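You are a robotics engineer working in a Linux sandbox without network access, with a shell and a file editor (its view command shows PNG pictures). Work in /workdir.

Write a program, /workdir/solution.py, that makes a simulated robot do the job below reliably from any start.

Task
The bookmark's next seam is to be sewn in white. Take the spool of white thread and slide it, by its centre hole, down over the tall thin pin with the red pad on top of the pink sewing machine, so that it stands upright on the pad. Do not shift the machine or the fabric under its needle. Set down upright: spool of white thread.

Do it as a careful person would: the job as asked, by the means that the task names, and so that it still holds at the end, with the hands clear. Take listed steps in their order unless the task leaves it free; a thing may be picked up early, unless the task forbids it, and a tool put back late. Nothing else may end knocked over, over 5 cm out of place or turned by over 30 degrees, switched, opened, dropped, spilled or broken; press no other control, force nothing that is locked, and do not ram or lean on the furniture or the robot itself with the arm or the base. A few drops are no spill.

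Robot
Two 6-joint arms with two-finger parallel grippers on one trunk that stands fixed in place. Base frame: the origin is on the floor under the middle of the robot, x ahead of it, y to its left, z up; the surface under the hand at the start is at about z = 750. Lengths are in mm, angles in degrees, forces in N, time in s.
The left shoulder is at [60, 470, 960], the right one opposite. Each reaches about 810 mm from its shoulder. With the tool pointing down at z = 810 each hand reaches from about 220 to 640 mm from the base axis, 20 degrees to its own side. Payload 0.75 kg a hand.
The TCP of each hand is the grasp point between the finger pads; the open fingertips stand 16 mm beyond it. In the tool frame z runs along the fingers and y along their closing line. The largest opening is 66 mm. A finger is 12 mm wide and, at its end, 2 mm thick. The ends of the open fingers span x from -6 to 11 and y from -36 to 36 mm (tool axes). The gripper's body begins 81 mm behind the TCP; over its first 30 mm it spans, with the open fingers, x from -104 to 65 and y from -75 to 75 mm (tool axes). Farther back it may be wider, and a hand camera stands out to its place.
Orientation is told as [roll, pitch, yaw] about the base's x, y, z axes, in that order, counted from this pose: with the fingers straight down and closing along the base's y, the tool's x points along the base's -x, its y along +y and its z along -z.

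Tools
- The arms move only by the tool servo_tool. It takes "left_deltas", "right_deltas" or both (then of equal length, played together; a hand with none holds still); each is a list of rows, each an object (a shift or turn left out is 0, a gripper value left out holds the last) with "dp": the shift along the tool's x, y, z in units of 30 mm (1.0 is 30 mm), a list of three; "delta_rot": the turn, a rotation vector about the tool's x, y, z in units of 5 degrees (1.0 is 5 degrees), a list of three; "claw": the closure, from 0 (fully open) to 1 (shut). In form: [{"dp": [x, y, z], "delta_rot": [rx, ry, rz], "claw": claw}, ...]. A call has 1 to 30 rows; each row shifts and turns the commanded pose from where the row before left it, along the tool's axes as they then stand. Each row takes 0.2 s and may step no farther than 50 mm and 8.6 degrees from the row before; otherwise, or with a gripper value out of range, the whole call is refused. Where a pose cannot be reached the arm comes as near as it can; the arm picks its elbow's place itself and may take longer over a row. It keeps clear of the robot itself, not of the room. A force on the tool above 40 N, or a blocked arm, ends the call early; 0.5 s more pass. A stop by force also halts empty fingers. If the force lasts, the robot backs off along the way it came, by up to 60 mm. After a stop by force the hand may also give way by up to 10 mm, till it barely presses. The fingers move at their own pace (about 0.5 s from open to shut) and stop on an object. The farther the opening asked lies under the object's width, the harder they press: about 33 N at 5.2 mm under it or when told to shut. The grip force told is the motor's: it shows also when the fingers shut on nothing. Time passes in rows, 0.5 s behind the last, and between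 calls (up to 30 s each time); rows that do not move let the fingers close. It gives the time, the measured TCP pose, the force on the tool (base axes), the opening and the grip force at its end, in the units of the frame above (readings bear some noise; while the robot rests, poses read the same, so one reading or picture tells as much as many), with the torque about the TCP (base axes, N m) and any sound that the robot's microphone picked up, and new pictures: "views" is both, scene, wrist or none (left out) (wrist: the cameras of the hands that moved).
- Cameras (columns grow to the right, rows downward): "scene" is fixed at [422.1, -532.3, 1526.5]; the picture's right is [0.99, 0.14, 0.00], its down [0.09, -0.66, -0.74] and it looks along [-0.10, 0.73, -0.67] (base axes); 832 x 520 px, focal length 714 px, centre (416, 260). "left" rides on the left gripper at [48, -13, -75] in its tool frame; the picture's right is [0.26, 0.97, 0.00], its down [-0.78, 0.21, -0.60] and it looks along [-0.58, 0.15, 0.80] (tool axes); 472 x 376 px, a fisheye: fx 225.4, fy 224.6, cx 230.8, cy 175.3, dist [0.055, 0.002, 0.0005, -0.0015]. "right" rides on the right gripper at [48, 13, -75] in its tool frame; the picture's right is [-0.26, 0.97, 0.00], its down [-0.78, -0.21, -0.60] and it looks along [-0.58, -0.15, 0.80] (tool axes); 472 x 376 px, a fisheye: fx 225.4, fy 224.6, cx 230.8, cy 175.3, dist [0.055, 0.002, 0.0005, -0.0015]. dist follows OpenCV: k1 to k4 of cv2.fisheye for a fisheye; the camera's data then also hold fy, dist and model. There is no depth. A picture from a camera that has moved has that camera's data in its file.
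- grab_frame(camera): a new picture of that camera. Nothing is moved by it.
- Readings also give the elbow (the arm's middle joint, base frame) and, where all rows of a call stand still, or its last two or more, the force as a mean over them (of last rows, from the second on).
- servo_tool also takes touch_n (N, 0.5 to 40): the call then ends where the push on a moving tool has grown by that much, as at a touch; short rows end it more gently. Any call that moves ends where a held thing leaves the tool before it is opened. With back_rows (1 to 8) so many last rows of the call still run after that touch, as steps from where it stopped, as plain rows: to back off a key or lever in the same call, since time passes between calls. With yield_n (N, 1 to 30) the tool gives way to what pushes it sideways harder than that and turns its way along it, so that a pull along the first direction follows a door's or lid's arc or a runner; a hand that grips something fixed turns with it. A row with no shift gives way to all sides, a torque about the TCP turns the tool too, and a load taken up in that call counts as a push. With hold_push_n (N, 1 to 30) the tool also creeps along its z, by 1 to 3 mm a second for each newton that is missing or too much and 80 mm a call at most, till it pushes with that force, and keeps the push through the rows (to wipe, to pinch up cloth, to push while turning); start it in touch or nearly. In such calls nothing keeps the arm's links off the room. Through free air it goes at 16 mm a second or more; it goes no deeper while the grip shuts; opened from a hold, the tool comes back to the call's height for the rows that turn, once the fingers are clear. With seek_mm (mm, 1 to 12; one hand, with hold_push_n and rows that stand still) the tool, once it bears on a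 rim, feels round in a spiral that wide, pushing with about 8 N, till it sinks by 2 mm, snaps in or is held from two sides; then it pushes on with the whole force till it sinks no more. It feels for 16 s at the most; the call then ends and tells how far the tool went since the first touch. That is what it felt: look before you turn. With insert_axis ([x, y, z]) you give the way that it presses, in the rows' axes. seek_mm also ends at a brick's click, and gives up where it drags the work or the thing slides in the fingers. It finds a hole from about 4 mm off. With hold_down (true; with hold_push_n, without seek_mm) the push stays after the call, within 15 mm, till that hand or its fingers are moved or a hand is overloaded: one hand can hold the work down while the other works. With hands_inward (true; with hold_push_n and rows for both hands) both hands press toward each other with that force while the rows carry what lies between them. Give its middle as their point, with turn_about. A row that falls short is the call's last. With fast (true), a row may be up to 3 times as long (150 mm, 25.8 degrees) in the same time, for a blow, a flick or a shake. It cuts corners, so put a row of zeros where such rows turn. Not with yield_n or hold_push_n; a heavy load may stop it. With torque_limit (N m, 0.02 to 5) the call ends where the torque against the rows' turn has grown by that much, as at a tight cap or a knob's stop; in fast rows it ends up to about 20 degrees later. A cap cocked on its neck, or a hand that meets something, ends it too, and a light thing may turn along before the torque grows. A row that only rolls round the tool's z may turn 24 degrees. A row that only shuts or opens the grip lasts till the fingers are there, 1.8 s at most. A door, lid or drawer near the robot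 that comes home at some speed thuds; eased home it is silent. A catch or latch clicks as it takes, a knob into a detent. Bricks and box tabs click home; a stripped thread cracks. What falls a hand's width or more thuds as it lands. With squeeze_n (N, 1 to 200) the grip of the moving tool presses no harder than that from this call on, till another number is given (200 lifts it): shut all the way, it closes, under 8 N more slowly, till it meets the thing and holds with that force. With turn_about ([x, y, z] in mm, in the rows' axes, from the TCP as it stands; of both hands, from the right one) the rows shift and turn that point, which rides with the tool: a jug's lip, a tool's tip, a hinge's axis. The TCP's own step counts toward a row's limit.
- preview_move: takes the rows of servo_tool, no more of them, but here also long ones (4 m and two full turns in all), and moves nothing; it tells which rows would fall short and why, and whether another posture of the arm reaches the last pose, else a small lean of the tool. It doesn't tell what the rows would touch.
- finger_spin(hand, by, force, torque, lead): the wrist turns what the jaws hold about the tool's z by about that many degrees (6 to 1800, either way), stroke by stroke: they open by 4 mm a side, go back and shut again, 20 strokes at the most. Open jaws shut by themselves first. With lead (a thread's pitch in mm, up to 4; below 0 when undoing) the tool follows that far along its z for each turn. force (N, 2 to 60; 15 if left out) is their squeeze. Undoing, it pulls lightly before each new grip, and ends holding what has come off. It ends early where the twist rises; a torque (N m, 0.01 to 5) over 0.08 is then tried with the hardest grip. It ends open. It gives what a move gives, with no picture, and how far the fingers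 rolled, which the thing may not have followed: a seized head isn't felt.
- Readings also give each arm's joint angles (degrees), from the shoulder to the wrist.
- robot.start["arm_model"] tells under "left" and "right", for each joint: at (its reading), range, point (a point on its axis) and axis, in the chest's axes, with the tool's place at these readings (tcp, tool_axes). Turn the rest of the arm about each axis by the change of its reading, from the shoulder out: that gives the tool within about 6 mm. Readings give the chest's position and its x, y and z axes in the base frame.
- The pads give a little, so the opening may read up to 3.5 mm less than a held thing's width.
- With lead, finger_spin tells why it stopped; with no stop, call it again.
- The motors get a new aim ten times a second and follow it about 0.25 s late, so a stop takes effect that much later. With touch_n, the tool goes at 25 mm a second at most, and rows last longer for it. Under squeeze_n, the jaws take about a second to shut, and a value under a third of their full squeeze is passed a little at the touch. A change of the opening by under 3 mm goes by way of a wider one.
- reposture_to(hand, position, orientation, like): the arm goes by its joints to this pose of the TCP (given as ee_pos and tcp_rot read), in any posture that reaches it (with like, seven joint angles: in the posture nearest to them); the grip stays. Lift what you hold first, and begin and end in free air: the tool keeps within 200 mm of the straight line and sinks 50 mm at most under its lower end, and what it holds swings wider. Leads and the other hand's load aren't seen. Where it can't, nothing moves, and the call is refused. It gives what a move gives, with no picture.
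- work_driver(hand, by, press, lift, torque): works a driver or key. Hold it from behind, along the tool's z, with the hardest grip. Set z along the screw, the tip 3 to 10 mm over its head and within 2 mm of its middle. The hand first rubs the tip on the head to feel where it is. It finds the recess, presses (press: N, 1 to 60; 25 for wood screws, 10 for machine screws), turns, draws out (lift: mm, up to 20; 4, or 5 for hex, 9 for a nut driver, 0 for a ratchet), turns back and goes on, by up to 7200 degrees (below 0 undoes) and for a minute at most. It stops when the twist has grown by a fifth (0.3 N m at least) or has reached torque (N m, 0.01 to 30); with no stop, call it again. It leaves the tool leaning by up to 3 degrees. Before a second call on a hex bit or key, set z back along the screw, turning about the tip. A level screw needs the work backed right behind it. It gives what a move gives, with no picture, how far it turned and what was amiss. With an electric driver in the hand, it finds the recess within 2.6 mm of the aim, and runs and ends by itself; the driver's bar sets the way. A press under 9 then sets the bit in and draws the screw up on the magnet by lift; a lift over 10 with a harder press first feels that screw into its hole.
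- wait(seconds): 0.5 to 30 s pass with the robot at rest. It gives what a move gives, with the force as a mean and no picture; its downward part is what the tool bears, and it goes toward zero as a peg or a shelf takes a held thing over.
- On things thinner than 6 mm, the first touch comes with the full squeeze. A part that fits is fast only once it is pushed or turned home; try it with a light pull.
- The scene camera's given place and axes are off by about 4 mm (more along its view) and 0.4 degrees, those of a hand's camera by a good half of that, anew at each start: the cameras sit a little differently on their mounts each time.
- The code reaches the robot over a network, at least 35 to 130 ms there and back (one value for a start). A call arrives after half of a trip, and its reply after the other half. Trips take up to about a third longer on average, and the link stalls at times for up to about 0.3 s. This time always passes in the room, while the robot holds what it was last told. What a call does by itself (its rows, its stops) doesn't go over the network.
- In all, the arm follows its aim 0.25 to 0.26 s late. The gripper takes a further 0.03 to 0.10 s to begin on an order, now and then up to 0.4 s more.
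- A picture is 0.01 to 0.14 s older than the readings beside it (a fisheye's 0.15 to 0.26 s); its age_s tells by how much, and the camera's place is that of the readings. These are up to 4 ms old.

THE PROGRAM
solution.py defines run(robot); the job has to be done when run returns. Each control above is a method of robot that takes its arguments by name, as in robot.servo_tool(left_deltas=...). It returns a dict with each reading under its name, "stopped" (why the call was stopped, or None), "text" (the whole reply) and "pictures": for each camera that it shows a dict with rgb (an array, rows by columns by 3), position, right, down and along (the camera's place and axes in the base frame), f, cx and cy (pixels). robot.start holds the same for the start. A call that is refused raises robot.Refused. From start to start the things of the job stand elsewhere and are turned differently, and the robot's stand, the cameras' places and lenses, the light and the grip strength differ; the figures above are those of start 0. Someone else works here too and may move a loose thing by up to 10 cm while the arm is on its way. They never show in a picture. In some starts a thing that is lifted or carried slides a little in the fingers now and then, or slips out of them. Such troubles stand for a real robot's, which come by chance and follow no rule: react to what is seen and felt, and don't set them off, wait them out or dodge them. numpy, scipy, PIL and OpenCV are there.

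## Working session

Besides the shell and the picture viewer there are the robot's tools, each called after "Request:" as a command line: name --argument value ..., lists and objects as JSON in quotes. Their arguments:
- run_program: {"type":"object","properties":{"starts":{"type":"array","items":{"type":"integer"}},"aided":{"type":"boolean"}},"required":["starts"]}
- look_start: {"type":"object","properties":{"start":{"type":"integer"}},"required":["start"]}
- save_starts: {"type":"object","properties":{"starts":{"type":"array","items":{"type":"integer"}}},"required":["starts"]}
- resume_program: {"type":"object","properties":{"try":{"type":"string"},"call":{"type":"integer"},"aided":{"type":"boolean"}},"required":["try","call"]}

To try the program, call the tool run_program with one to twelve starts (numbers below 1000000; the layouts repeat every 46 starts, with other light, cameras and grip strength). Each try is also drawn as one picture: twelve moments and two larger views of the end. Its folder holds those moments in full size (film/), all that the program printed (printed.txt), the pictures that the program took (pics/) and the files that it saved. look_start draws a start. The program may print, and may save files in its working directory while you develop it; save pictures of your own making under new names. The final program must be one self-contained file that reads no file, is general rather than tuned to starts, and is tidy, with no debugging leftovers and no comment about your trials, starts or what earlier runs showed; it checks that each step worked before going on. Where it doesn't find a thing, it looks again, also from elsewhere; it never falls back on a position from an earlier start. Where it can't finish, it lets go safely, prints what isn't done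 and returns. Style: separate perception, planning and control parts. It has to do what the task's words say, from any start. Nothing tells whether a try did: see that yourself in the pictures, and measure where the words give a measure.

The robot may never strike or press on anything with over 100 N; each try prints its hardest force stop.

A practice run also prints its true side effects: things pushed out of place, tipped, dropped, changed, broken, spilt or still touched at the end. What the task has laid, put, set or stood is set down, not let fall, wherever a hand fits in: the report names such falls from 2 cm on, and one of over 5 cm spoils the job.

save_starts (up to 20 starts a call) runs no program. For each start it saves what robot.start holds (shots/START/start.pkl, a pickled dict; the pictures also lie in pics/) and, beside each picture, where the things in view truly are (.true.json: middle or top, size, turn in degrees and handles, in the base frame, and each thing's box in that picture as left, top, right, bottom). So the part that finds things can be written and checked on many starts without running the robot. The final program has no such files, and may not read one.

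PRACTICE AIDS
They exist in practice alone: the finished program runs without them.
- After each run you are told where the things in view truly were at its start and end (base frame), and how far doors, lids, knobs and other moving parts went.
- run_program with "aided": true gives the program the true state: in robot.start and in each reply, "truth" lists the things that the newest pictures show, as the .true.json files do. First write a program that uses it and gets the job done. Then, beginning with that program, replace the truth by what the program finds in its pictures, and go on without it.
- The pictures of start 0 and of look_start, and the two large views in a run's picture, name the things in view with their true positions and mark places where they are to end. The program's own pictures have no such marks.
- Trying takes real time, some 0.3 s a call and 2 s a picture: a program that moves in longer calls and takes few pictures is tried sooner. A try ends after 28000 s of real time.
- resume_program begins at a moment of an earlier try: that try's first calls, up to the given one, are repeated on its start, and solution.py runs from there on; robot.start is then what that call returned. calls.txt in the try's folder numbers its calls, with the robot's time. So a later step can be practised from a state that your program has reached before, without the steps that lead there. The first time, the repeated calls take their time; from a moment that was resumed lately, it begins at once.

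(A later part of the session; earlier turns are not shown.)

```bash
cd /workdir && ls && cat build.sh && wc -l src/* && cat src/0_head.py src/1_fit.py
```

```text
__pycache__
build.sh
dev
old
pics
runs
shots
solution.py
src
start0
view
#!/bin/bash
# build.sh dev|final
cd /workdir
if [ "$1" = final ]; then cat src/*.py | grep -v '#DBG' > solution.py; else cat src/*.py dev/tail.py > solution.py; fi
python -m pyflakes solution.py 2>/dev/null || python -m py_compile solution.py
   54 src/0_head.py
  288 src/1_fit.py
  263 src/2_find.py
  158 src/2b_gauge.py
  126 src/3_kin.py
  327 src/4_plan.py
  140 src/5_arm.py
  206 src/6_hold.py
  223 src/7_job.py
 1785 total
"""Slide the spool of white thread down over the sewing machine's spool pin.

Lengths are in mm, angles in degrees, all in the robot's base frame.
"""
from contextlib import suppress
from dataclasses import dataclass, field, replace
from itertools import product, starmap

import cv2
import numpy as np
from scipy.spatial.transform import Rotation

UP = np.array([0.0, 0.0, 1.0])
TABLE_Z = 750.0

# Sizes of the things.
SPOOL_HEIGHT, FLANGE_RADIUS, THREAD_RADIUS, HOLE_RADIUS = 42.0, 13.0, 12.25, 2.9
FLANGE_THICKNESS, GROOVE_HEIGHT = 2.0, 2.35
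PIN_LENGTH, PIN_RADIUS = 40.0, 2.2
PAD_RADIUS, PAD_THICKNESS, PAD_ABOVE_TABLE = 8.85, 1.0, 219.0


def unit(v):
    return v / np.linalg.norm(v, axis=-1, keepdims=True)


def turn(axis, degrees):
    """Rotation matrix about the axis 'x', 'y' or 'z'."""
    c, s = np.cos(np.radians(degrees)), np.sin(np.radians(degrees))
    i, j = {"x": (1, 2), "y": (2, 0), "z": (0, 1)}[axis]
    m = np.eye(3)
    m[i, i], m[i, j], m[j, i], m[j, j] = c, -s, s, c
    return m


def swing(a, b):
    """The least rotation that takes the unit vector a to b."""
    axis = np.cross(a, b)
    size = np.linalg.norm(axis)
    return Rotation.from_rotvec(axis / max(size, 1e-12) * np.arctan2(size, a @ b)).as_matrix()


def heading(degrees):
    return np.array([np.cos(np.radians(degrees)), np.sin(np.radians(degrees)), 0.0])


def bearing(v):
    return float(np.degrees(np.arctan2(v[1], v[0])))


def wrap(degrees):
    return (degrees + 180.0) % 360.0 - 180.0


# ----------------------------------------------------------------------------
# Perception: cameras, and the fit of a round thing's outline to a picture
# ----------------------------------------------------------------------------

class View:
    """One picture with its camera's geometry."""

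    def __init__(self, picture):
        self.rgb = np.asarray(picture["rgb"], np.float32)
        self.eye = np.array(picture["position"], float)
        u, _, vt = np.linalg.svd(np.array([picture[k] for k in ("right", "down", "along")], float))
        self.axes = u @ vt
        self.focal = np.array([picture["f"], picture.get("fy", picture["f"])], float)
        self.centre = np.array([picture["cx"], picture["cy"]], float)
        self.dist = np.array(picture["dist"], float) if picture.get("model") == "fisheye" else None
        mix = np.array([[0.3, 0.55, 0.15], [0.7, -0.7, 0.0], [-0.35, -0.35, 0.7]], np.float32)
        self.planes = self.rgb @ mix.T          # brightness, red-green, blue-yellow
        self._blurred = {}

    def _stretch(self, angle):
        return np.polyval(np.r_[self.dist[::-1], 1.0], angle * angle)

    def project(self, points):
        local = (np.asarray(points, float) - self.eye) @ self.axes.T
        if self.dist is None:
            scale = 1.0 / np.maximum(local[..., 2], 1e-6)
        else:
            radius = np.hypot(local[..., 0], local[..., 1]) + 1e-9
            angle = np.arctan2(radius, local[..., 2])
            scale = angle * self._stretch(np.minimum(angle, 1.6)) / radius
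        return self.centre + self.focal * local[..., :2] * scale[..., None]

    def rays(self, pixels):
        xy = (np.asarray(pixels, float) - self.centre) / self.focal
        if self.dist is None:
            return unit(np.concatenate([xy, np.ones_like(xy[..., :1])], -1)) @ self.axes
        angle = radius = np.linalg.norm(xy, axis=-1, keepdims=True) + 1e-9
        for _ in range(10):
            angle = radius / self._stretch(angle)
        return np.concatenate([xy / radius * np.sin(angle), np.cos(angle)], -1) @ self.axes

    def at_height(self, pixels, z):
        """Where the pixels' rays meet the level z (far away if they don't)."""
        rays = self.rays(pixels)
        return self.eye + rays * ((z - self.eye[2]) / np.minimum(rays[..., 2:], -1e-3))

    def pixels_per_mm(self, point):
        return self.focal[0] / np.linalg.norm(point - self.eye)

    def shows(self, pixels, margin=2.0):
        size = np.array(self.rgb.shape[1::-1])
        return np.all((pixels >= margin) & (pixels <= size - 1 - margin), axis=-1)

    def sample(self, pixels, blur=0.6):
        """Brightness and colour at the pixels, as (..., 3)."""
        if blur not in self._blurred:
            self._blurred[blur] = cv2.GaussianBlur(self.planes, (0, 0), blur)
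        grid = np.asarray(pixels, np.float32).reshape(len(pixels), -1, 2)
        values = cv2.remap(self._blurred[blur], grid, None, cv2.INTER_LINEAR,
                           borderMode=cv2.BORDER_REPLICATE)
        return values.reshape(pixels.shape[:-1] + (3,))


@dataclass
class Rod:
    """Pose of a round thing: the middle of its foot and its axis.

    A change of it is 5 numbers: a shift and the axis's lean (radians) two ways.
    """
    foot: np.ndarray
    axis: np.ndarray = field(default_factory=UP.copy)
    cov: np.ndarray = None
    quality: float = 0.0

    def at(self, height):
        return self.foot + height * self.axis

    def across(self):
        return swing(UP, self.axis)[:, :2]

    def changed(self, delta):
        return Rod(self.foot + delta[:3], unit(self.axis + self.across() @ delta[3:]))

    def change_to(self, other):
        return np.r_[other.foot - self.foot, other.axis @ self.across()]

    def placed(self, position, rotation):
        """This pose, given in a tool's frame, in the base frame."""
        return Rod(position + rotation @ self.foot, rotation @ self.axis, quality=self.quality)

    def within(self, position, rotation):
        """The inverse of placed."""
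        return self.placed(-rotation.T @ position, rotation.T)

    def lies(self):
        return abs(self.axis[2]) < 0.5


def spread(shift, lean, along=None, extra=0.0):
    """Covariance of a Rod, with an extra doubt along one direction."""
    cov = np.diag(np.r_[np.broadcast_to(shift, 3), np.radians([lean, lean])] ** 2)
    if along is not None:
        cov[:3, :3] += extra ** 2 * np.outer(unit(along), unit(along))
    return cov


EDGE, DARK_INSIDE, RED_INSIDE, DARK_LINE = range(4)


class Outline:
    """Short pieces of the contours that a round thing shows to an eye."""
    POINTS = 5

    def __init__(self, rod, eye):
        self.rod = rod
        self.eye_height = (eye - rod.foot) @ rod.axis
        toward = eye - rod.at(self.eye_height)
        self.eye_distance = np.linalg.norm(toward)
        self.front = unit(toward)
        self.side = np.cross(rod.axis, self.front)
        self.pieces = []

    def _limb_angle(self, radius):
        return np.arccos(min(radius / self.eye_distance, 1.0))

    def _add(self, heights, radius, angles, kind, weight):
        heights, angles = np.broadcast_arrays(heights, angles)
        outward = np.outer(np.cos(angles), self.front) + np.outer(np.sin(angles), self.side)
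        points = self.rod.foot + np.outer(heights, self.rod.axis) + radius * outward
        for chunk, out in zip(points.reshape(-1, self.POINTS, 3), outward.reshape(-1, self.POINTS, 3)):
            self.pieces.append((chunk, out, kind, weight))

    def _steps(self, first, last, count):
        n = count * self.POINTS
        return first + (last - first) * (np.arange(n) + 0.5) / n

    def limbs(self, low, high, radius, count, weight=1.0):
        for sign in (-1, 1):
            self._add(self._steps(low, high, count), radius, sign * self._limb_angle(radius), EDGE, weight)

    def near_arc(self, height, radius, count, kind=EDGE, weight=1.0):
        limit = self._limb_angle(radius) * 0.9
        self._add(height, radius, self._steps(-limit, limit, count), kind, weight)

    def far_arc(self, height, radius, count, kind=EDGE, weight=1.0):
        limit = (np.pi - self._limb_angle(radius)) * 0.9
        self._add(height, radius, np.pi + self._steps(-limit, limit, count), kind, weight)

    def ring(self, height, radius, count, kind, weight=1.0):
        self._add(height, radius, self._steps(-np.pi, np.pi, count), kind, weight)

    def slope_to(self, height):
        """Sine of the angle at which the eye looks down on that level."""
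        rise = self.eye_height - height
        return rise / np.hypot(rise, self.eye_distance)


def spool_outline(rod, view):
    o = Outline(rod, view.eye)
    scale = view.pixels_per_mm(rod.foot)
    o.limbs(3.5, SPOOL_HEIGHT - 3.5, THREAD_RADIUS, 6)
    for end, inward in ((0.0, 1), (SPOOL_HEIGHT, -1)):
        facing = -inward * o.slope_to(end)
        if facing < 0.02 or facing > 0.12:
            o.near_arc(end, FLANGE_RADIUS, 6, weight=0.7)
        if facing >= 0.02:
            o.far_arc(end, FLANGE_RADIUS, 6, weight=0.7)
        if facing > 0.2:
            o.ring(end, HOLE_RADIUS, 6, DARK_INSIDE)
        if scale > 1.2 and facing < 0.2:
            o.near_arc(end + inward * GROOVE_HEIGHT, THREAD_RADIUS, 6, DARK_LINE, 0.7)
        if scale > 1.2:
            o.limbs(end + inward * 0.3, end + inward * (FLANGE_THICKNESS - 0.3), FLANGE_RADIUS, 1, 0.5)
    return o


def pin_outline(rod, view):
    o = Outline(rod, view.eye)
    o.limbs(3.0, PIN_LENGTH, PIN_RADIUS, 8)
    o.far_arc(0.0, PAD_RADIUS, 7, RED_INSIDE)
    o.near_arc(-PAD_THICKNESS, PAD_RADIUS, 7, RED_INSIDE)
    o.near_arc(PIN_LENGTH, PIN_RADIUS, 2)
    if o.slope_to(PIN_LENGTH) > 0.15:
        o.far_arc(PIN_LENGTH, PIN_RADIUS, 2)
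    return o


class Contours:
    """An outline as it lies in a picture, and how it moves there with the pose."""

    def __init__(self, view, outline, hidden=None):
        points, outward, kind, weight = (np.array(x) for x in zip(*outline.pieces))
        pixels = view.project(points)
        keep = view.shows(pixels).all(1)
        if hidden is not None:
            keep &= ~hidden(points).any(1)
        self.full_weight = weight.sum()
        points, outward, self.pixels = points[keep], outward[keep], pixels[keep]
        self.view, self.kind, self.weight = view, kind[keep], weight[keep]
        tangent = unit(np.gradient(self.pixels, axis=1) + 1e-9)
        normal = tangent[..., ::-1] * [1, -1]
        out = view.project(points + 0.1 * outward) - self.pixels
        self.normal = normal * np.where((normal * out).sum((1, 2)) < 0, -1, 1)[:, None, None]
        rod = outline.rod
        turns = np.cross(rod.axis, rod.across().T)
        moves = [np.broadcast_to(e, points.shape) for e in np.eye(3)]
        moves += [np.cross(t, points - rod.foot) for t in turns]
        self.motion = np.stack([(view.project(points + 0.01 * m) - self.pixels) / 0.01 for m in moves], -1)
        self.slope = np.einsum("spk,spkd->sd", self.normal, self.motion) / Outline.POINTS

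    def response(self, inner, middle, outer):
        """How strongly each piece shows, from the colours across it (..., pieces, 3)."""
        step = outer - inner
        line = np.minimum(inner[..., 0], outer[..., 0]) - middle[..., 0]
        choices = [np.linalg.norm(step, axis=-1), step[..., 0],
                   0.5 * (step[..., 0] - step[..., 1]), 2.0 * line]
        return np.maximum(np.choose(self.kind, choices), 0.0)

    def rough_scores(self, deltas, blur):
        pixels = self.pixels[:, ::2] + np.einsum("spkd,md->mspk", self.motion[:, ::2], deltas)
        reach = (0.6 + blur) * self.normal[:, ::2]
        r = self.response(*(self.view.sample(pixels + k * reach, blur).mean(2) for k in (-1, 0, 1)))
        return (r / (r + 14.0)) @ self.weight

    def peaks(self, reach):
        """Offsets and strengths (offsets, pieces) of the edges found across the pieces."""
        offsets = np.arange(-reach - 1.5, reach + 1.6, 0.5)
        profile = self.view.sample(self.pixels + offsets[:, None, None, None] * self.normal).mean(2)
        r = self.response(profile[:-4], profile[2:-2], profile[4:])
        before, here, after = r[:-2], r[1:-1], r[2:]
        is_peak = (here > before) & (here >= after)
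        shift = 0.25 * (after - before) / np.maximum(2 * here - before - after, 1e-6)
        strength = np.where(is_peak, here ** 2 / (here ** 2 + 30.0) * (0.6 + 0.4 * here / (here + 25.0)), 0.0)
        return offsets[3:-3, None] + np.where(is_peak, shift, 0.0), strength


EDGE_NOISE = 0.4        # pixels, of one piece of contour


def refine(view, outline_of, start, prior, hidden):
    """Draw a pose onto the nearest edges; gives the Rod and its score."""
    information = np.linalg.inv(prior.cov)
    rod = start
    for reach, widths in ((4.0, (1.6, 1.2, 0.9)), (2.5, (0.9, 0.7, 0.6)), (2.0, (0.6, 0.55, 0.55))):
        c = Contours(view, outline_of(rod, view), hidden)
        if len(c.weight) < 6:
            return Rod(prior.foot, prior.axis, prior.cov), -np.inf
        offsets, strength = c.peaks(reach)
        to_prior, delta = rod.change_to(prior), np.zeros(5)
        for width in widths:
            match = strength * np.exp(-0.5 * ((offsets - c.slope @ delta) / width) ** 2)
            share = match / (match.sum(0) + 0.15) * strength * c.weight / EDGE_NOISE ** 2
            total = information + (c.slope.T * share.sum(0)) @ c.slope
            delta = np.linalg.solve(total, information @ to_prior + c.slope.T @ (share * offsets).sum(0))
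        rod = rod.changed(delta)
    support = match.max(0) @ c.weight
    rod.cov, rod.quality = np.linalg.inv(total), support / c.weight.sum()
    off = rod.change_to(prior)
    return rod, support - 0.12 * off @ information @ off


def fit(view, outline_of, prior, hidden=None, samples=1500):
    """The pose near the prior at which the outline lies best on the picture's edges."""
    rng = np.random.default_rng(0)
    c = Contours(view, outline_of(prior, view), hidden)
    starts = [np.zeros(5)]
    if samples and len(c.weight) >= 6:
        root = np.linalg.cholesky(prior.cov)
        stir = (root.T @ c.slope.T @ c.slope @ root) / len(c.weight)
        cloud = 1.2 * rng.standard_normal((samples, 5))
        for blur, jitter in ((1.6, 2.0), (1.6, 1.2), (1.0, 0.8), (1.0, 0.5), (0.6, 0.0)):
            score = c.rough_scores(cloud @ root.T, blur) - 0.08 * (cloud ** 2).sum(1)
            best = []
            for i in np.argsort(-score)[:samples // 4]:
                gap = (cloud[best] - cloud[i]) @ root.T @ c.slope.T
                if len(best) < 20 and np.all(gap.std(1) + np.abs(gap).mean(1) > 1.5):
                    best.append(i)
            cloud = cloud[best]
            if jitter:
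                kernel = np.linalg.cholesky(np.linalg.inv(stir / jitter ** 2 * 3 + 4 * np.eye(5)))
                noise = rng.standard_normal((len(cloud), 24, 5)) @ kernel.T
                noise[:, 0] = 0
                cloud = (cloud[:, None] + noise).reshape(-1, 5)
        starts += list(cloud[:6] @ root.T)
    results = [refine(view, outline_of, prior.changed(d), prior, hidden) for d in starts]
    return max(results, key=lambda result: result[1])[0]
```

```bash
cd /workdir && cat src/2_find.py src/2b_gauge.py
```

```text
# ----------------------------------------------------------------------------
# Perception: finding the pin, the machine and the spool
# ----------------------------------------------------------------------------

WORK_MIDDLE = np.array([380.0, 0.0, TABLE_Z + 100.0])

# The machine's bed, pillar and arm, from the pad: levels of (height, lengthwise span, span back to front).
MACHINE_BLOCKS = (((-219, (-92, 130), (-46, 62)), (-170, (-92, 130), (-42, 56))),
                  ((-170, (-92, -25), (-42, 56)), (-20, (-75, -25), (-22, 34))),
                  ((-80, (-75, 100), (-28, 44)), (-8, (-60, 90), (-18, 30))))
MACHINE_BOBBIN = np.array([-9.0, 47.0, -42.0])


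def in_work_area(points):
    x, y = points[..., 0], points[..., 1]
    return (x > 120) & (np.hypot(x - 60, np.abs(y) - 470) < 830) & (np.abs(y) < 700)


def local_maxima(image, sigma, least):
    """Pixels (column, row) of the blobs in a one-plane image, strongest first."""
    smooth = cv2.GaussianBlur(image, (0, 0), sigma)
    rows, columns = np.nonzero((smooth >= cv2.dilate(smooth, np.ones((5, 5)))) & (smooth > least))
    return np.c_[columns, rows][np.argsort(-smooth[rows, columns])].astype(float)


def circle(radii, count=12):
    return np.concatenate([r * np.array([heading(a) for a in np.arange(count) * 360 / count]) for r in radii])


def disc(radius):
    return cv2.getStructuringElement(cv2.MORPH_ELLIPSE, (2 * radius + 1, 2 * radius + 1))


def tint(planes):
    return planes[..., 1:] / (planes[..., :1] + 1.0)


def redness(planes):
    return (planes[..., 1] - 0.6 * np.maximum(-planes[..., 2] - 0.5 * planes[..., 1], 0)) / (planes[..., 0] + 15)


def near_pixel(view, pixels, point, slack):
    """Which pixels may show a point, given the doubt (mm) about it and about the camera's aim."""
    aim = 0.3 if view.dist is not None else 0.02
    reach = aim * view.focal[0] + slack * view.pixels_per_mm(point)
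    return np.linalg.norm(pixels - view.project(point), axis=-1) < reach


def find_pin(view, expected=None, hidden=None):
    """The thin pin on its red pad, anywhere or near where it is expected."""
    scale = view.pixels_per_mm(WORK_MIDDLE + 120 * UP if expected is None else expected)
    red = np.clip(redness(view.planes), 0, 0.6)
    pixels = local_maxima(red - cv2.GaussianBlur(red, (0, 0), 12 * scale), 3.2 * scale, 0.04)
    if expected is None:
        feet = view.at_height(pixels, TABLE_Z + PAD_ABOVE_TABLE)
        feet = feet[in_work_area(feet)]
    else:
        pixels = pixels[near_pixel(view, pixels, expected, 18.0)]
        feet = view.eye + view.rays(pixels) * np.linalg.norm(expected - view.eye)
    fixed = view.dist is None
    best = None
    for foot in feet[:10]:
        prior = Rod(foot, cov=spread(2.5, 0.4 if fixed else 3.5, foot - view.eye, 4.0 if fixed else 10.0))
        pin = fit(view, pin_outline, prior, hidden, samples=600)
        pad = view.project(pin.foot + circle([6.0]))
        if not view.shows(pad, 0).any():
            continue
        contrast = np.median(redness(view.sample(pad[view.shows(pad, 0)])))
        around = view.sample(view.project(pin.foot - 4 * UP + circle([15.0])))
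        pale = np.mean((redness(around) < 0.6 * contrast) & (around[:, 0] > 70))
        pin.quality *= min(contrast / 0.25, 1.0) * (0.4 + 0.6 * pale)
        if pin.quality > (0.22 if best is None else best.quality):
            best = pin
    return best


def machine_heading(view, pin):
    """The direction from the pin to the machine's needle end, by its pink silhouette and its red bobbin.

    Only headings are tried at which the machine's front is toward the robot.
    """
    planes = cv2.GaussianBlur(view.planes, (0, 0), 1.5)
    telling = (planes[..., 0] > 70) & (planes[..., 0] < 248)        # neither dark nor washed out
    rosy = (planes[..., 1] + 0.5 * planes[..., 2]) / (planes[..., 0] + 15)
    pink = np.clip((rosy - np.median(rosy[telling & (planes[..., 0] > 120)]) - 0.008) / 0.015, 0, 1)
    votes = np.where(telling, pink - 0.3, 0.0)
    blocks = [np.array([(a, b, z) for z, lengths, widths in levels for a in lengths for b in widths], float)
              for levels in MACHINE_BLOCKS]
    scale = view.pixels_per_mm(pin.foot)

    def score(angle):
        mask = np.zeros(votes.shape, np.uint8)
        for corners in blocks:
            pixels = view.project(pin.foot + corners @ turn("z", angle).T)
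            cv2.fillConvexPoly(mask, cv2.convexHull(pixels.round().astype(np.int32)), 1)
        bobbin = view.project(pin.foot + turn("z", angle) @ MACHINE_BOBBIN + circle([3.0], 6))
        off_pad = np.linalg.norm(bobbin - view.project(pin.foot), axis=1) > 15.0 * scale
        red = np.mean(np.clip(redness(view.sample(bobbin, 2.0)), 0.0, 0.5) * off_pad)
        return votes[mask > 0].sum() / (180.0 * scale) ** 2 + 0.15 * red

    return float(max(bearing(pin.foot) + np.arange(15.0, 166.0, 3.0), key=score))


def surroundings(view, middles):
    """Brightness and colour in a ring around a spool at each of these points."""
    scale = view.focal[0] / np.linalg.norm(middles - view.eye, axis=-1)
    return view.sample(view.project(middles)[:, None] + circle([32.0, 40.0], 24)[:, :2] * scale[:, None, None], 1.0)


def unlikeness(view, spool):
    """How far the colours inside this outline are from those of a plain spool of white thread."""
    o = Outline(spool, view.eye)
    side = np.array([[spool.at(h) + THREAD_RADIUS * unit(o.front + k * o.side) for h in np.arange(7.0, 36.0, 3.5)]
                     for k in (-0.7, 0.0, 0.7)])
    thread = view.sample(view.project(side), 0.8)
    colour = tint(thread).reshape(-1, 2)
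    if thread[..., 0].mean() < 65.0 or np.linalg.norm(colour.mean(0)) > 0.28:
        return np.inf
    if spool.lies():
        table = np.median(tint(surroundings(view, spool.at(SPOOL_HEIGHT / 2)[None])[0]), 0)
        uneven = (thread[..., 0].std(1) / thread[..., 0].mean(1)).max()
        foreign = max(np.linalg.norm(colour - table, axis=1).mean() - 0.04, 0.0)
        return 1.5 * (uneven + foreign + np.linalg.norm(colour.std(0)))
    end = view.sample(view.project(spool.at(SPOOL_HEIGHT) + circle([8.0])), 0.8)
    return 1.5 * np.linalg.norm(np.r_[colour, tint(end)].std(0))


def unlikely_place(view, middles):
    """How much it tells against a spool at these points that they are remote or amid other things."""
    ring = surroundings(view, middles)
    look = np.concatenate([np.log(ring[..., :1] + 1.0) / 0.3, tint(ring) / 0.08], -1)
    crowded = (np.linalg.norm(look - np.median(look, 1, keepdims=True), axis=-1) > 1.0).mean(1)
    remote = np.clip(np.linalg.norm((middles - WORK_MIDDLE)[:, :2], axis=1) / 250.0 - 1.2, 0.0, 1.0)
    return 0.4 * crowded + 0.25 * remote


def may_be_spool(view, middles, expected):
    """Which points are near the expected one or, with none expected, in reach and in clear sight."""
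    pixels = view.project(middles)
    if expected is not None:
        return near_pixel(view, pixels, expected, 25.0)
    near = np.linalg.norm(middles - view.eye, axis=-1) < view.focal[0] / 0.45
    return in_work_area(middles) & near & view.shows(pixels, 6.0)


def standing_guesses(view, expected):
    """Poses of a standing spool under each dark hole in a pale end."""
    scale = view.pixels_per_mm(WORK_MIDDLE - 60 * UP if expected is None else expected)
    bright = np.log(cv2.GaussianBlur(view.planes[..., 0], (0, 0), 0.6) + 10)
    holes = cv2.morphologyEx(bright, cv2.MORPH_BLACKHAT, disc(int(4.5 * scale + 1.5)))
    tops = view.at_height(local_maxima(holes, max(scale, 0.8), 0.04), TABLE_Z + SPOOL_HEIGHT)
    tops = tops[may_be_spool(view, tops, expected)]
    if not len(tops):
        return
    rings = view.sample(view.project(tops[:, None] + circle([6.0, 9.0])))[..., 0]
    hole = view.sample(view.project(tops[:, None]), 1.0)[:, 0, 0]
    level = rings.mean(1) + 1.0
    likeness = np.minimum((rings.min(1) - hole) / level, 0.4) - 2.0 * rings.std(1) / level - (level < 90.0)
    for i in np.argsort(-likeness)[:6]:
        if likeness[i] > -0.02:
            cov = doubt_on_table(view, tops[i], 1.5)
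            yield Rod(tops[i] - SPOOL_HEIGHT * UP, cov=cov, quality=0.5 * likeness[i])


def table_plan(view):
    """A grid of places for the middle of a lying spool, and the picture's log brightness and warmth at them."""
    xs, ys = np.arange(100.0, 850.0, 2.5), np.arange(-700.0, 700.0, 2.5)
    grid = np.stack(np.broadcast_arrays(xs, ys[:, None], TABLE_Z + FLANGE_RADIUS), -1)
    pixels = view.project(grid)
    planes = np.where(view.shows(pixels)[..., None], view.sample(pixels), np.float32([255.0, 0.0, 0.0]))
    return grid, np.log(planes[..., 0] + 10), tint(planes) @ np.float32([1.0, -1.0])


def lying_guess(view, middle, azimuth, merit):
    guess, sideways = Rod(middle - SPOOL_HEIGHT / 2 * heading(azimuth), heading(azimuth)), heading(azimuth + 90.0)
    turning = np.radians(15.0) * np.r_[-SPOOL_HEIGHT / 2 * sideways, sideways @ guess.across()]
    guess.cov = doubt_on_table(view, middle, [5.0, 5.0, 1.5]) + np.outer(turning, turning)
    guess.quality = merit
    return guess


def lying_guesses(view, hidden, earlier):
    """Poses of a lying spool at patches of the table that are paler than all around, or warmer than earlier."""
    grid, bright, warmth = table_plan(view)
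    ground = cv2.morphologyEx(bright, cv2.MORPH_OPEN, disc(9))
    patches, changed = (bright - ground) * (ground > np.log(80.0)), np.zeros_like(bright)
    if view.dist is None:
        _, old_bright, old_warmth = table_plan(earlier)
        lit = np.minimum(bright, old_bright) > np.log(70.0)
        patches = patches + 3.0 * cv2.GaussianBlur((warmth - old_warmth) * lit, (0, 0), 1.5)
        changed = np.minimum(2.0 * cv2.GaussianBlur(np.abs(bright - old_bright) * lit, (0, 0), 7.0), 0.2)
    patches = cv2.morphologyEx(patches, cv2.MORPH_OPEN, disc(2))
    columns, rows = local_maxima(patches, 3.0, 0.015).astype(int).T
    middles, strength, merit = (plane[rows, columns] for plane in (grid, patches, changed))
    keep = np.nonzero(may_be_spool(view, middles, None) & (~hidden(view.eye, middles) | (merit > 0.1)))[0]
    if not len(keep):
        return
    order = keep[np.argsort(unlikely_place(view, middles[keep]) - (np.minimum(strength, 0.2) + merit)[keep])]
    for i, azimuth in product(order[:5], (0.0, 45.0, 90.0, 135.0)):
        yield lying_guess(view, middles[i], azimuth, merit[i])


def doubt_on_table(view, point, shift):
    """Covariance of a pose that was placed by its height alone; a hand's camera knows its own pose badly."""
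    sight = point - view.eye
    if view.dist is None:
        return spread(shift, 0.4, sight, 4.0)
    return spread(shift, 5.0, sight, 0.14 * np.linalg.norm(sight))


def best_spool(view, guesses, expected):
    """(score, spool) of the guess that comes to fit best; the spool is None if none fits well enough."""
    best = (0.43 if view.dist is None or expected is not None else 0.49, None)
    for guess in guesses:
        spool = fit(view, spool_outline, guess, samples=600)
        middle = spool.at(SPOOL_HEIGHT / 2)[None]
        if abs(middle[0, 2] - guess.at(SPOOL_HEIGHT / 2)[2]) < 42.0 and may_be_spool(view, middle, expected):
            score = spool.quality + guess.quality - unlikeness(view, spool)
            if expected is None:
                score -= unlikely_place(view, middle)[0]
            if score > best[0]:
                best = (score, spool)
    note("  score", best[1], score=float(best[0]))  #DBG
    return best


def find_spool(view, hidden, earlier):
    """The white spool, standing or lying anywhere on the table; `earlier` is an older picture of the scene."""
    score, spool = best_spool(view, standing_guesses(view, None), None)
    if score > 0.65:
        return spool
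    lying_score, lying = best_spool(view, lying_guesses(view, hidden, earlier), None)
    return lying if lying_score > score else spool


def find_spool_near(view, expected):
    """The white spool near the pose in which it is expected."""
    middle = expected.at(SPOOL_HEIGHT / 2)
    if not expected.lies():
        return best_spool(view, standing_guesses(view, middle), middle)[1]
    places = middle + np.r_[np.zeros((1, 3)), circle([13.0], 6), circle([26.0], 12)]
    return best_spool(view, (lying_guess(view, place, bearing(expected.axis), 0.08) for place in places), middle)[1]


def spool_on_pad(view, pad):
    """Whether the white spool stands where this camera has the pad."""
    spool = fit(view, spool_outline, Rod(pad, cov=spread(1.5, 2.0, pad - view.eye, 2.0)))
    miss = np.linalg.norm(view.project(spool.foot) - view.project(pad)) / view.pixels_per_mm(pad)
    red = np.median(redness(view.sample(view.project(pad + circle([6.0])))))
    note("on pad", spool, spool=spool, view=view, miss=float(miss), red=float(red))  #DBG
    return spool.quality > 0.35 and miss < 6.0 and red < 0.15 and unlikeness(view, spool) < 0.25


def clutter(view, spot):
    """How far the picture around a spot on the table is from bare, pale table top."""
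    pixels = view.project(spot + circle([8.0, 16.0, 24.0, 32.0, 40.0], 24))
    if not view.shows(pixels).all():
        return 1.0
    planes = view.sample(pixels, 1.0)
    level = np.median(planes[:, 0])
    return float(np.abs(planes - np.median(planes, 0)).max() / (level + 1.0) + (level < 100.0))


# ----------------------------------------------------------------------------
# Perception: where the held spool is from the pin's tip, from several cameras
# ----------------------------------------------------------------------------

def behind(spool, eye):
    """A test for points that the spool hides from the eye."""
    def hidden(points):
        along = points[..., None, :] + np.arange(0, 70, 2.0)[:, None] * unit(eye - points)[..., None, :]
        height = (along - spool.foot) @ spool.axis
        radius = np.linalg.norm(along - spool.foot - height[..., None] * spool.axis, axis=-1)
        return ((height > -1.0) & (height < SPOOL_HEIGHT + 1.0) & (radius < FLANGE_RADIUS + 1.0)).any(-1)
    return hidden


def from_tip(pin, spool):
    """The spool's pose with the pin's tip as origin and the pin as the vertical."""
    level = swing(pin.axis, UP)
    return Rod(level @ (spool.foot - pin.at(PIN_LENGTH)), level @ spool.axis)


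def beside_tip(pin, offset):
    """The inverse of from_tip."""
    lean = swing(UP, pin.axis)
    return Rod(pin.at(PIN_LENGTH) + lean @ offset.foot, lean @ offset.axis)


def sight_doubt(view, rod, depth, lean):
    """Covariance for what one camera tells badly: distance, and lean along its line of sight."""
    sight = rod.at(20.0) - view.eye
    cov = spread(0.15 / view.pixels_per_mm(rod.foot), 0.25, sight, depth * np.linalg.norm(sight))
    level = unit(sight[:2])
    about_middle = np.r_[-20.0 * level, 0.0, level]
    return cov + np.radians(lean) ** 2 * np.outer(about_middle, about_middle)


def offset_seen(view, pin, spool):
    """from_tip, with the covariance that the two fits leave; from near, reflections in the pin mislead them."""
    offset = from_tip(pin, spool)
    offset.cov, offset.quality = sight_doubt(view, spool, 0.025, 2.0), spool.quality
    offset.cov += spread(0.4, 0.4) if view.dist is None else spread([0.8, 0.8, 1.3], 1.5, spool.foot - view.eye, 3.0)
    for rod, moved in ((pin, lambda r: from_tip(r, spool)), (spool, lambda r: from_tip(pin, r))):
        slope = np.array([offset.change_to(moved(rod.changed(d))) for d in 1e-4 * np.eye(5)]).T / 1e-4
        offset.cov += slope @ rod.cov @ slope.T
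    return offset


def consensus(sights):
    """The pose that several sights agree on; one that is at odds with the rest counts for less."""
    changes = np.array([sights[0].change_to(sight) for sight in sights])
    information = weights = np.linalg.inv([sight.cov for sight in sights])
    for _ in range(4):
        cov = np.linalg.inv(weights.sum(0))
        change = cov @ np.einsum("nij,nj->i", weights, changes)
        odds = np.einsum("ni,nij,nj->n", changes - change, information, changes - change)
        weights = information / (1.0 + odds[:, None, None] / 5.0)
    return replace(sights[0].changed(change), cov=cov)


def track(view, outline_of, guess, doubts, hidden=None, good=0.45):
    """Fit near the guess, with ever wider doubts until the outline fits well."""
    best = None
    for doubt in doubts:
        rod = fit(view, outline_of, Rod(guess.foot, guess.axis, doubt), hidden)
        if best is None or rod.quality > best.quality + 0.03:
            best = rod
        if best.quality > good:
            break
    return best


def find_held_spool(view, guess, tcp, closing, usual):
    """The spool between the fingers; it may have slid, or turned about the line between the pads."""
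    spool = fit(view, spool_outline, Rod(guess.foot, guess.axis, spread(1.2, 2.0)))
    if spool.quality > 0.88 * usual:
        return spool
    turns = [Rotation.from_rotvec(angle * closing, degrees=True).as_matrix()
             for angle in (0, 8, -8, 16, -16, 24, -24, 34, -34, 46, -46)]
    poses = [Rod(tcp + r @ (guess.foot - tcp), r @ guess.axis, spread([3.0, 3.0, 5.0], 4.0)) for r in turns]
    slid = max((fit(view, spool_outline, pose, samples=700) for pose in poses), key=lambda rod: rod.quality)
    if slid.quality < spool.quality + 0.03:
        return spool
    return fit(view, spool_outline, Rod(slid.foot, slid.axis, spread(1.5, 3.0)))


def second_sight(view, pin, offset):
    """The offset as another camera has it, sought around the offset known so far."""
    guess = beside_tip(pin, offset)
    guess.cov = 1.5 * offset.cov + sight_doubt(view, guess, 0.015, 1.5) + spread([0.5, 0.5, 1.5], 0.5)
    spool = fit(view, spool_outline, guess)
    note("  scene" if view.dist is None else "  watch", offset_seen(view, pin, spool), pin=pin, spool=spool, view=view)  #DBG
    return offset_seen(view, pin, spool)


def pad_mismatch(before, now, points, shifts):
    """For each shift, how badly the colours at the shifted points match those that the points had before."""
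    old, new = before.sample(before.project(points), 0.8), now.sample(now.project(points + shifts[:, None]), 0.8)
    in_shade = [(planes[..., 0] < 70.0) & (redness(planes) < 0.15) for planes in (old, new)]
    difference = np.where(in_shade[0] | in_shade[1], 0.05, redness(new) - redness(old))
    return 0.5 * np.log1p((difference / 0.05) ** 2).sum(1)


class PinGauge:
    """Measures the spool against the pin in each camera, and watches the pad for a push on the machine."""
    ROCKING = np.array([(x, y, 0.2 * np.hypot(x, y)) for x, y in product(np.arange(-5.0, 5.1, 0.2), repeat=2)])

    def __init__(self, expected, scene_pin):
        self.expected = expected
        self.pins = {} if scene_pin is None else {"scene": scene_pin}
        self.at_rest = {}       # (picture, pin) of the cameras that stand still, from before the pin was touched

    def _pin(self, name, view, spool, doubts):
        """The pin in this camera, sought afresh around where the camera has had it."""
        hidden = behind(spool, view.eye) if spool is not None else None
        if name in self.pins:
            pin = track(view, pin_outline, self.pins[name], doubts, hidden, good=0.62)
            if pin.quality > 0.28:
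                return pin
        pin = find_pin(view, self.expected, hidden)
        if pin is not None:
            self.pins.setdefault(name, pin)
        return pin

    def measure(self, hand_view, spool, other_views):
        """The pose from the pin's tip of the spool that the hand's camera shows, or None."""
        doubts = [spread(2.5, 1.2), spread(3.0, 2.0, spool.foot - hand_view.eye, 8.0)]
        pin = self._pin("hand", hand_view, spool, doubts)
        if pin is None:
            return None
        sights, others = [offset_seen(hand_view, pin, spool)], {}
        note("  hand", sights[0], pin=pin, spool=spool, view=hand_view)  #DBG
        for name, view in other_views.items():
            offset, known = consensus(sights), self.pins.get(name)
            doubt = spread(0.6 if offset.foot[2] > 0.0 else 1.2, 0.25)
            pin = self._pin(name, view, known and beside_tip(known, offset), [doubt])
            if pin is not None:
                others[name] = (view, pin)
                seen = second_sight(view, pin, offset)
                if seen.quality > 0.27:
                    sights.append(seen)
        offset, axis = consensus(sights), self.pins["hand"].axis
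        self.pins["hand"] = Rod(spool.foot - swing(UP, axis) @ offset.foot - PIN_LENGTH * axis, axis)
        if offset.foot[2] > 4.0:
            self.at_rest = others
        note("fused", offset)  #DBG
        return offset

    def push(self, views, offset):
        """How far the spool, at that offset, has rocked the pad from its place of rest."""
        cost = 0.1 * (self.ROCKING ** 2).sum(1)
        for name, (before, pin) in self.at_rest.items():
            points = pin.foot + circle(PAD_RADIUS + np.array([-1.5, 0.0, 1.5]), 32)
            points = points[~behind(beside_tip(pin, offset), before.eye)(points)]
            if len(points) > 20:
                cost += pad_mismatch(before, views[name], points, self.ROCKING)
        likelihood = np.exp(cost.min() - cost)
        return likelihood @ self.ROCKING[:, :2] / likelihood.sum()
```

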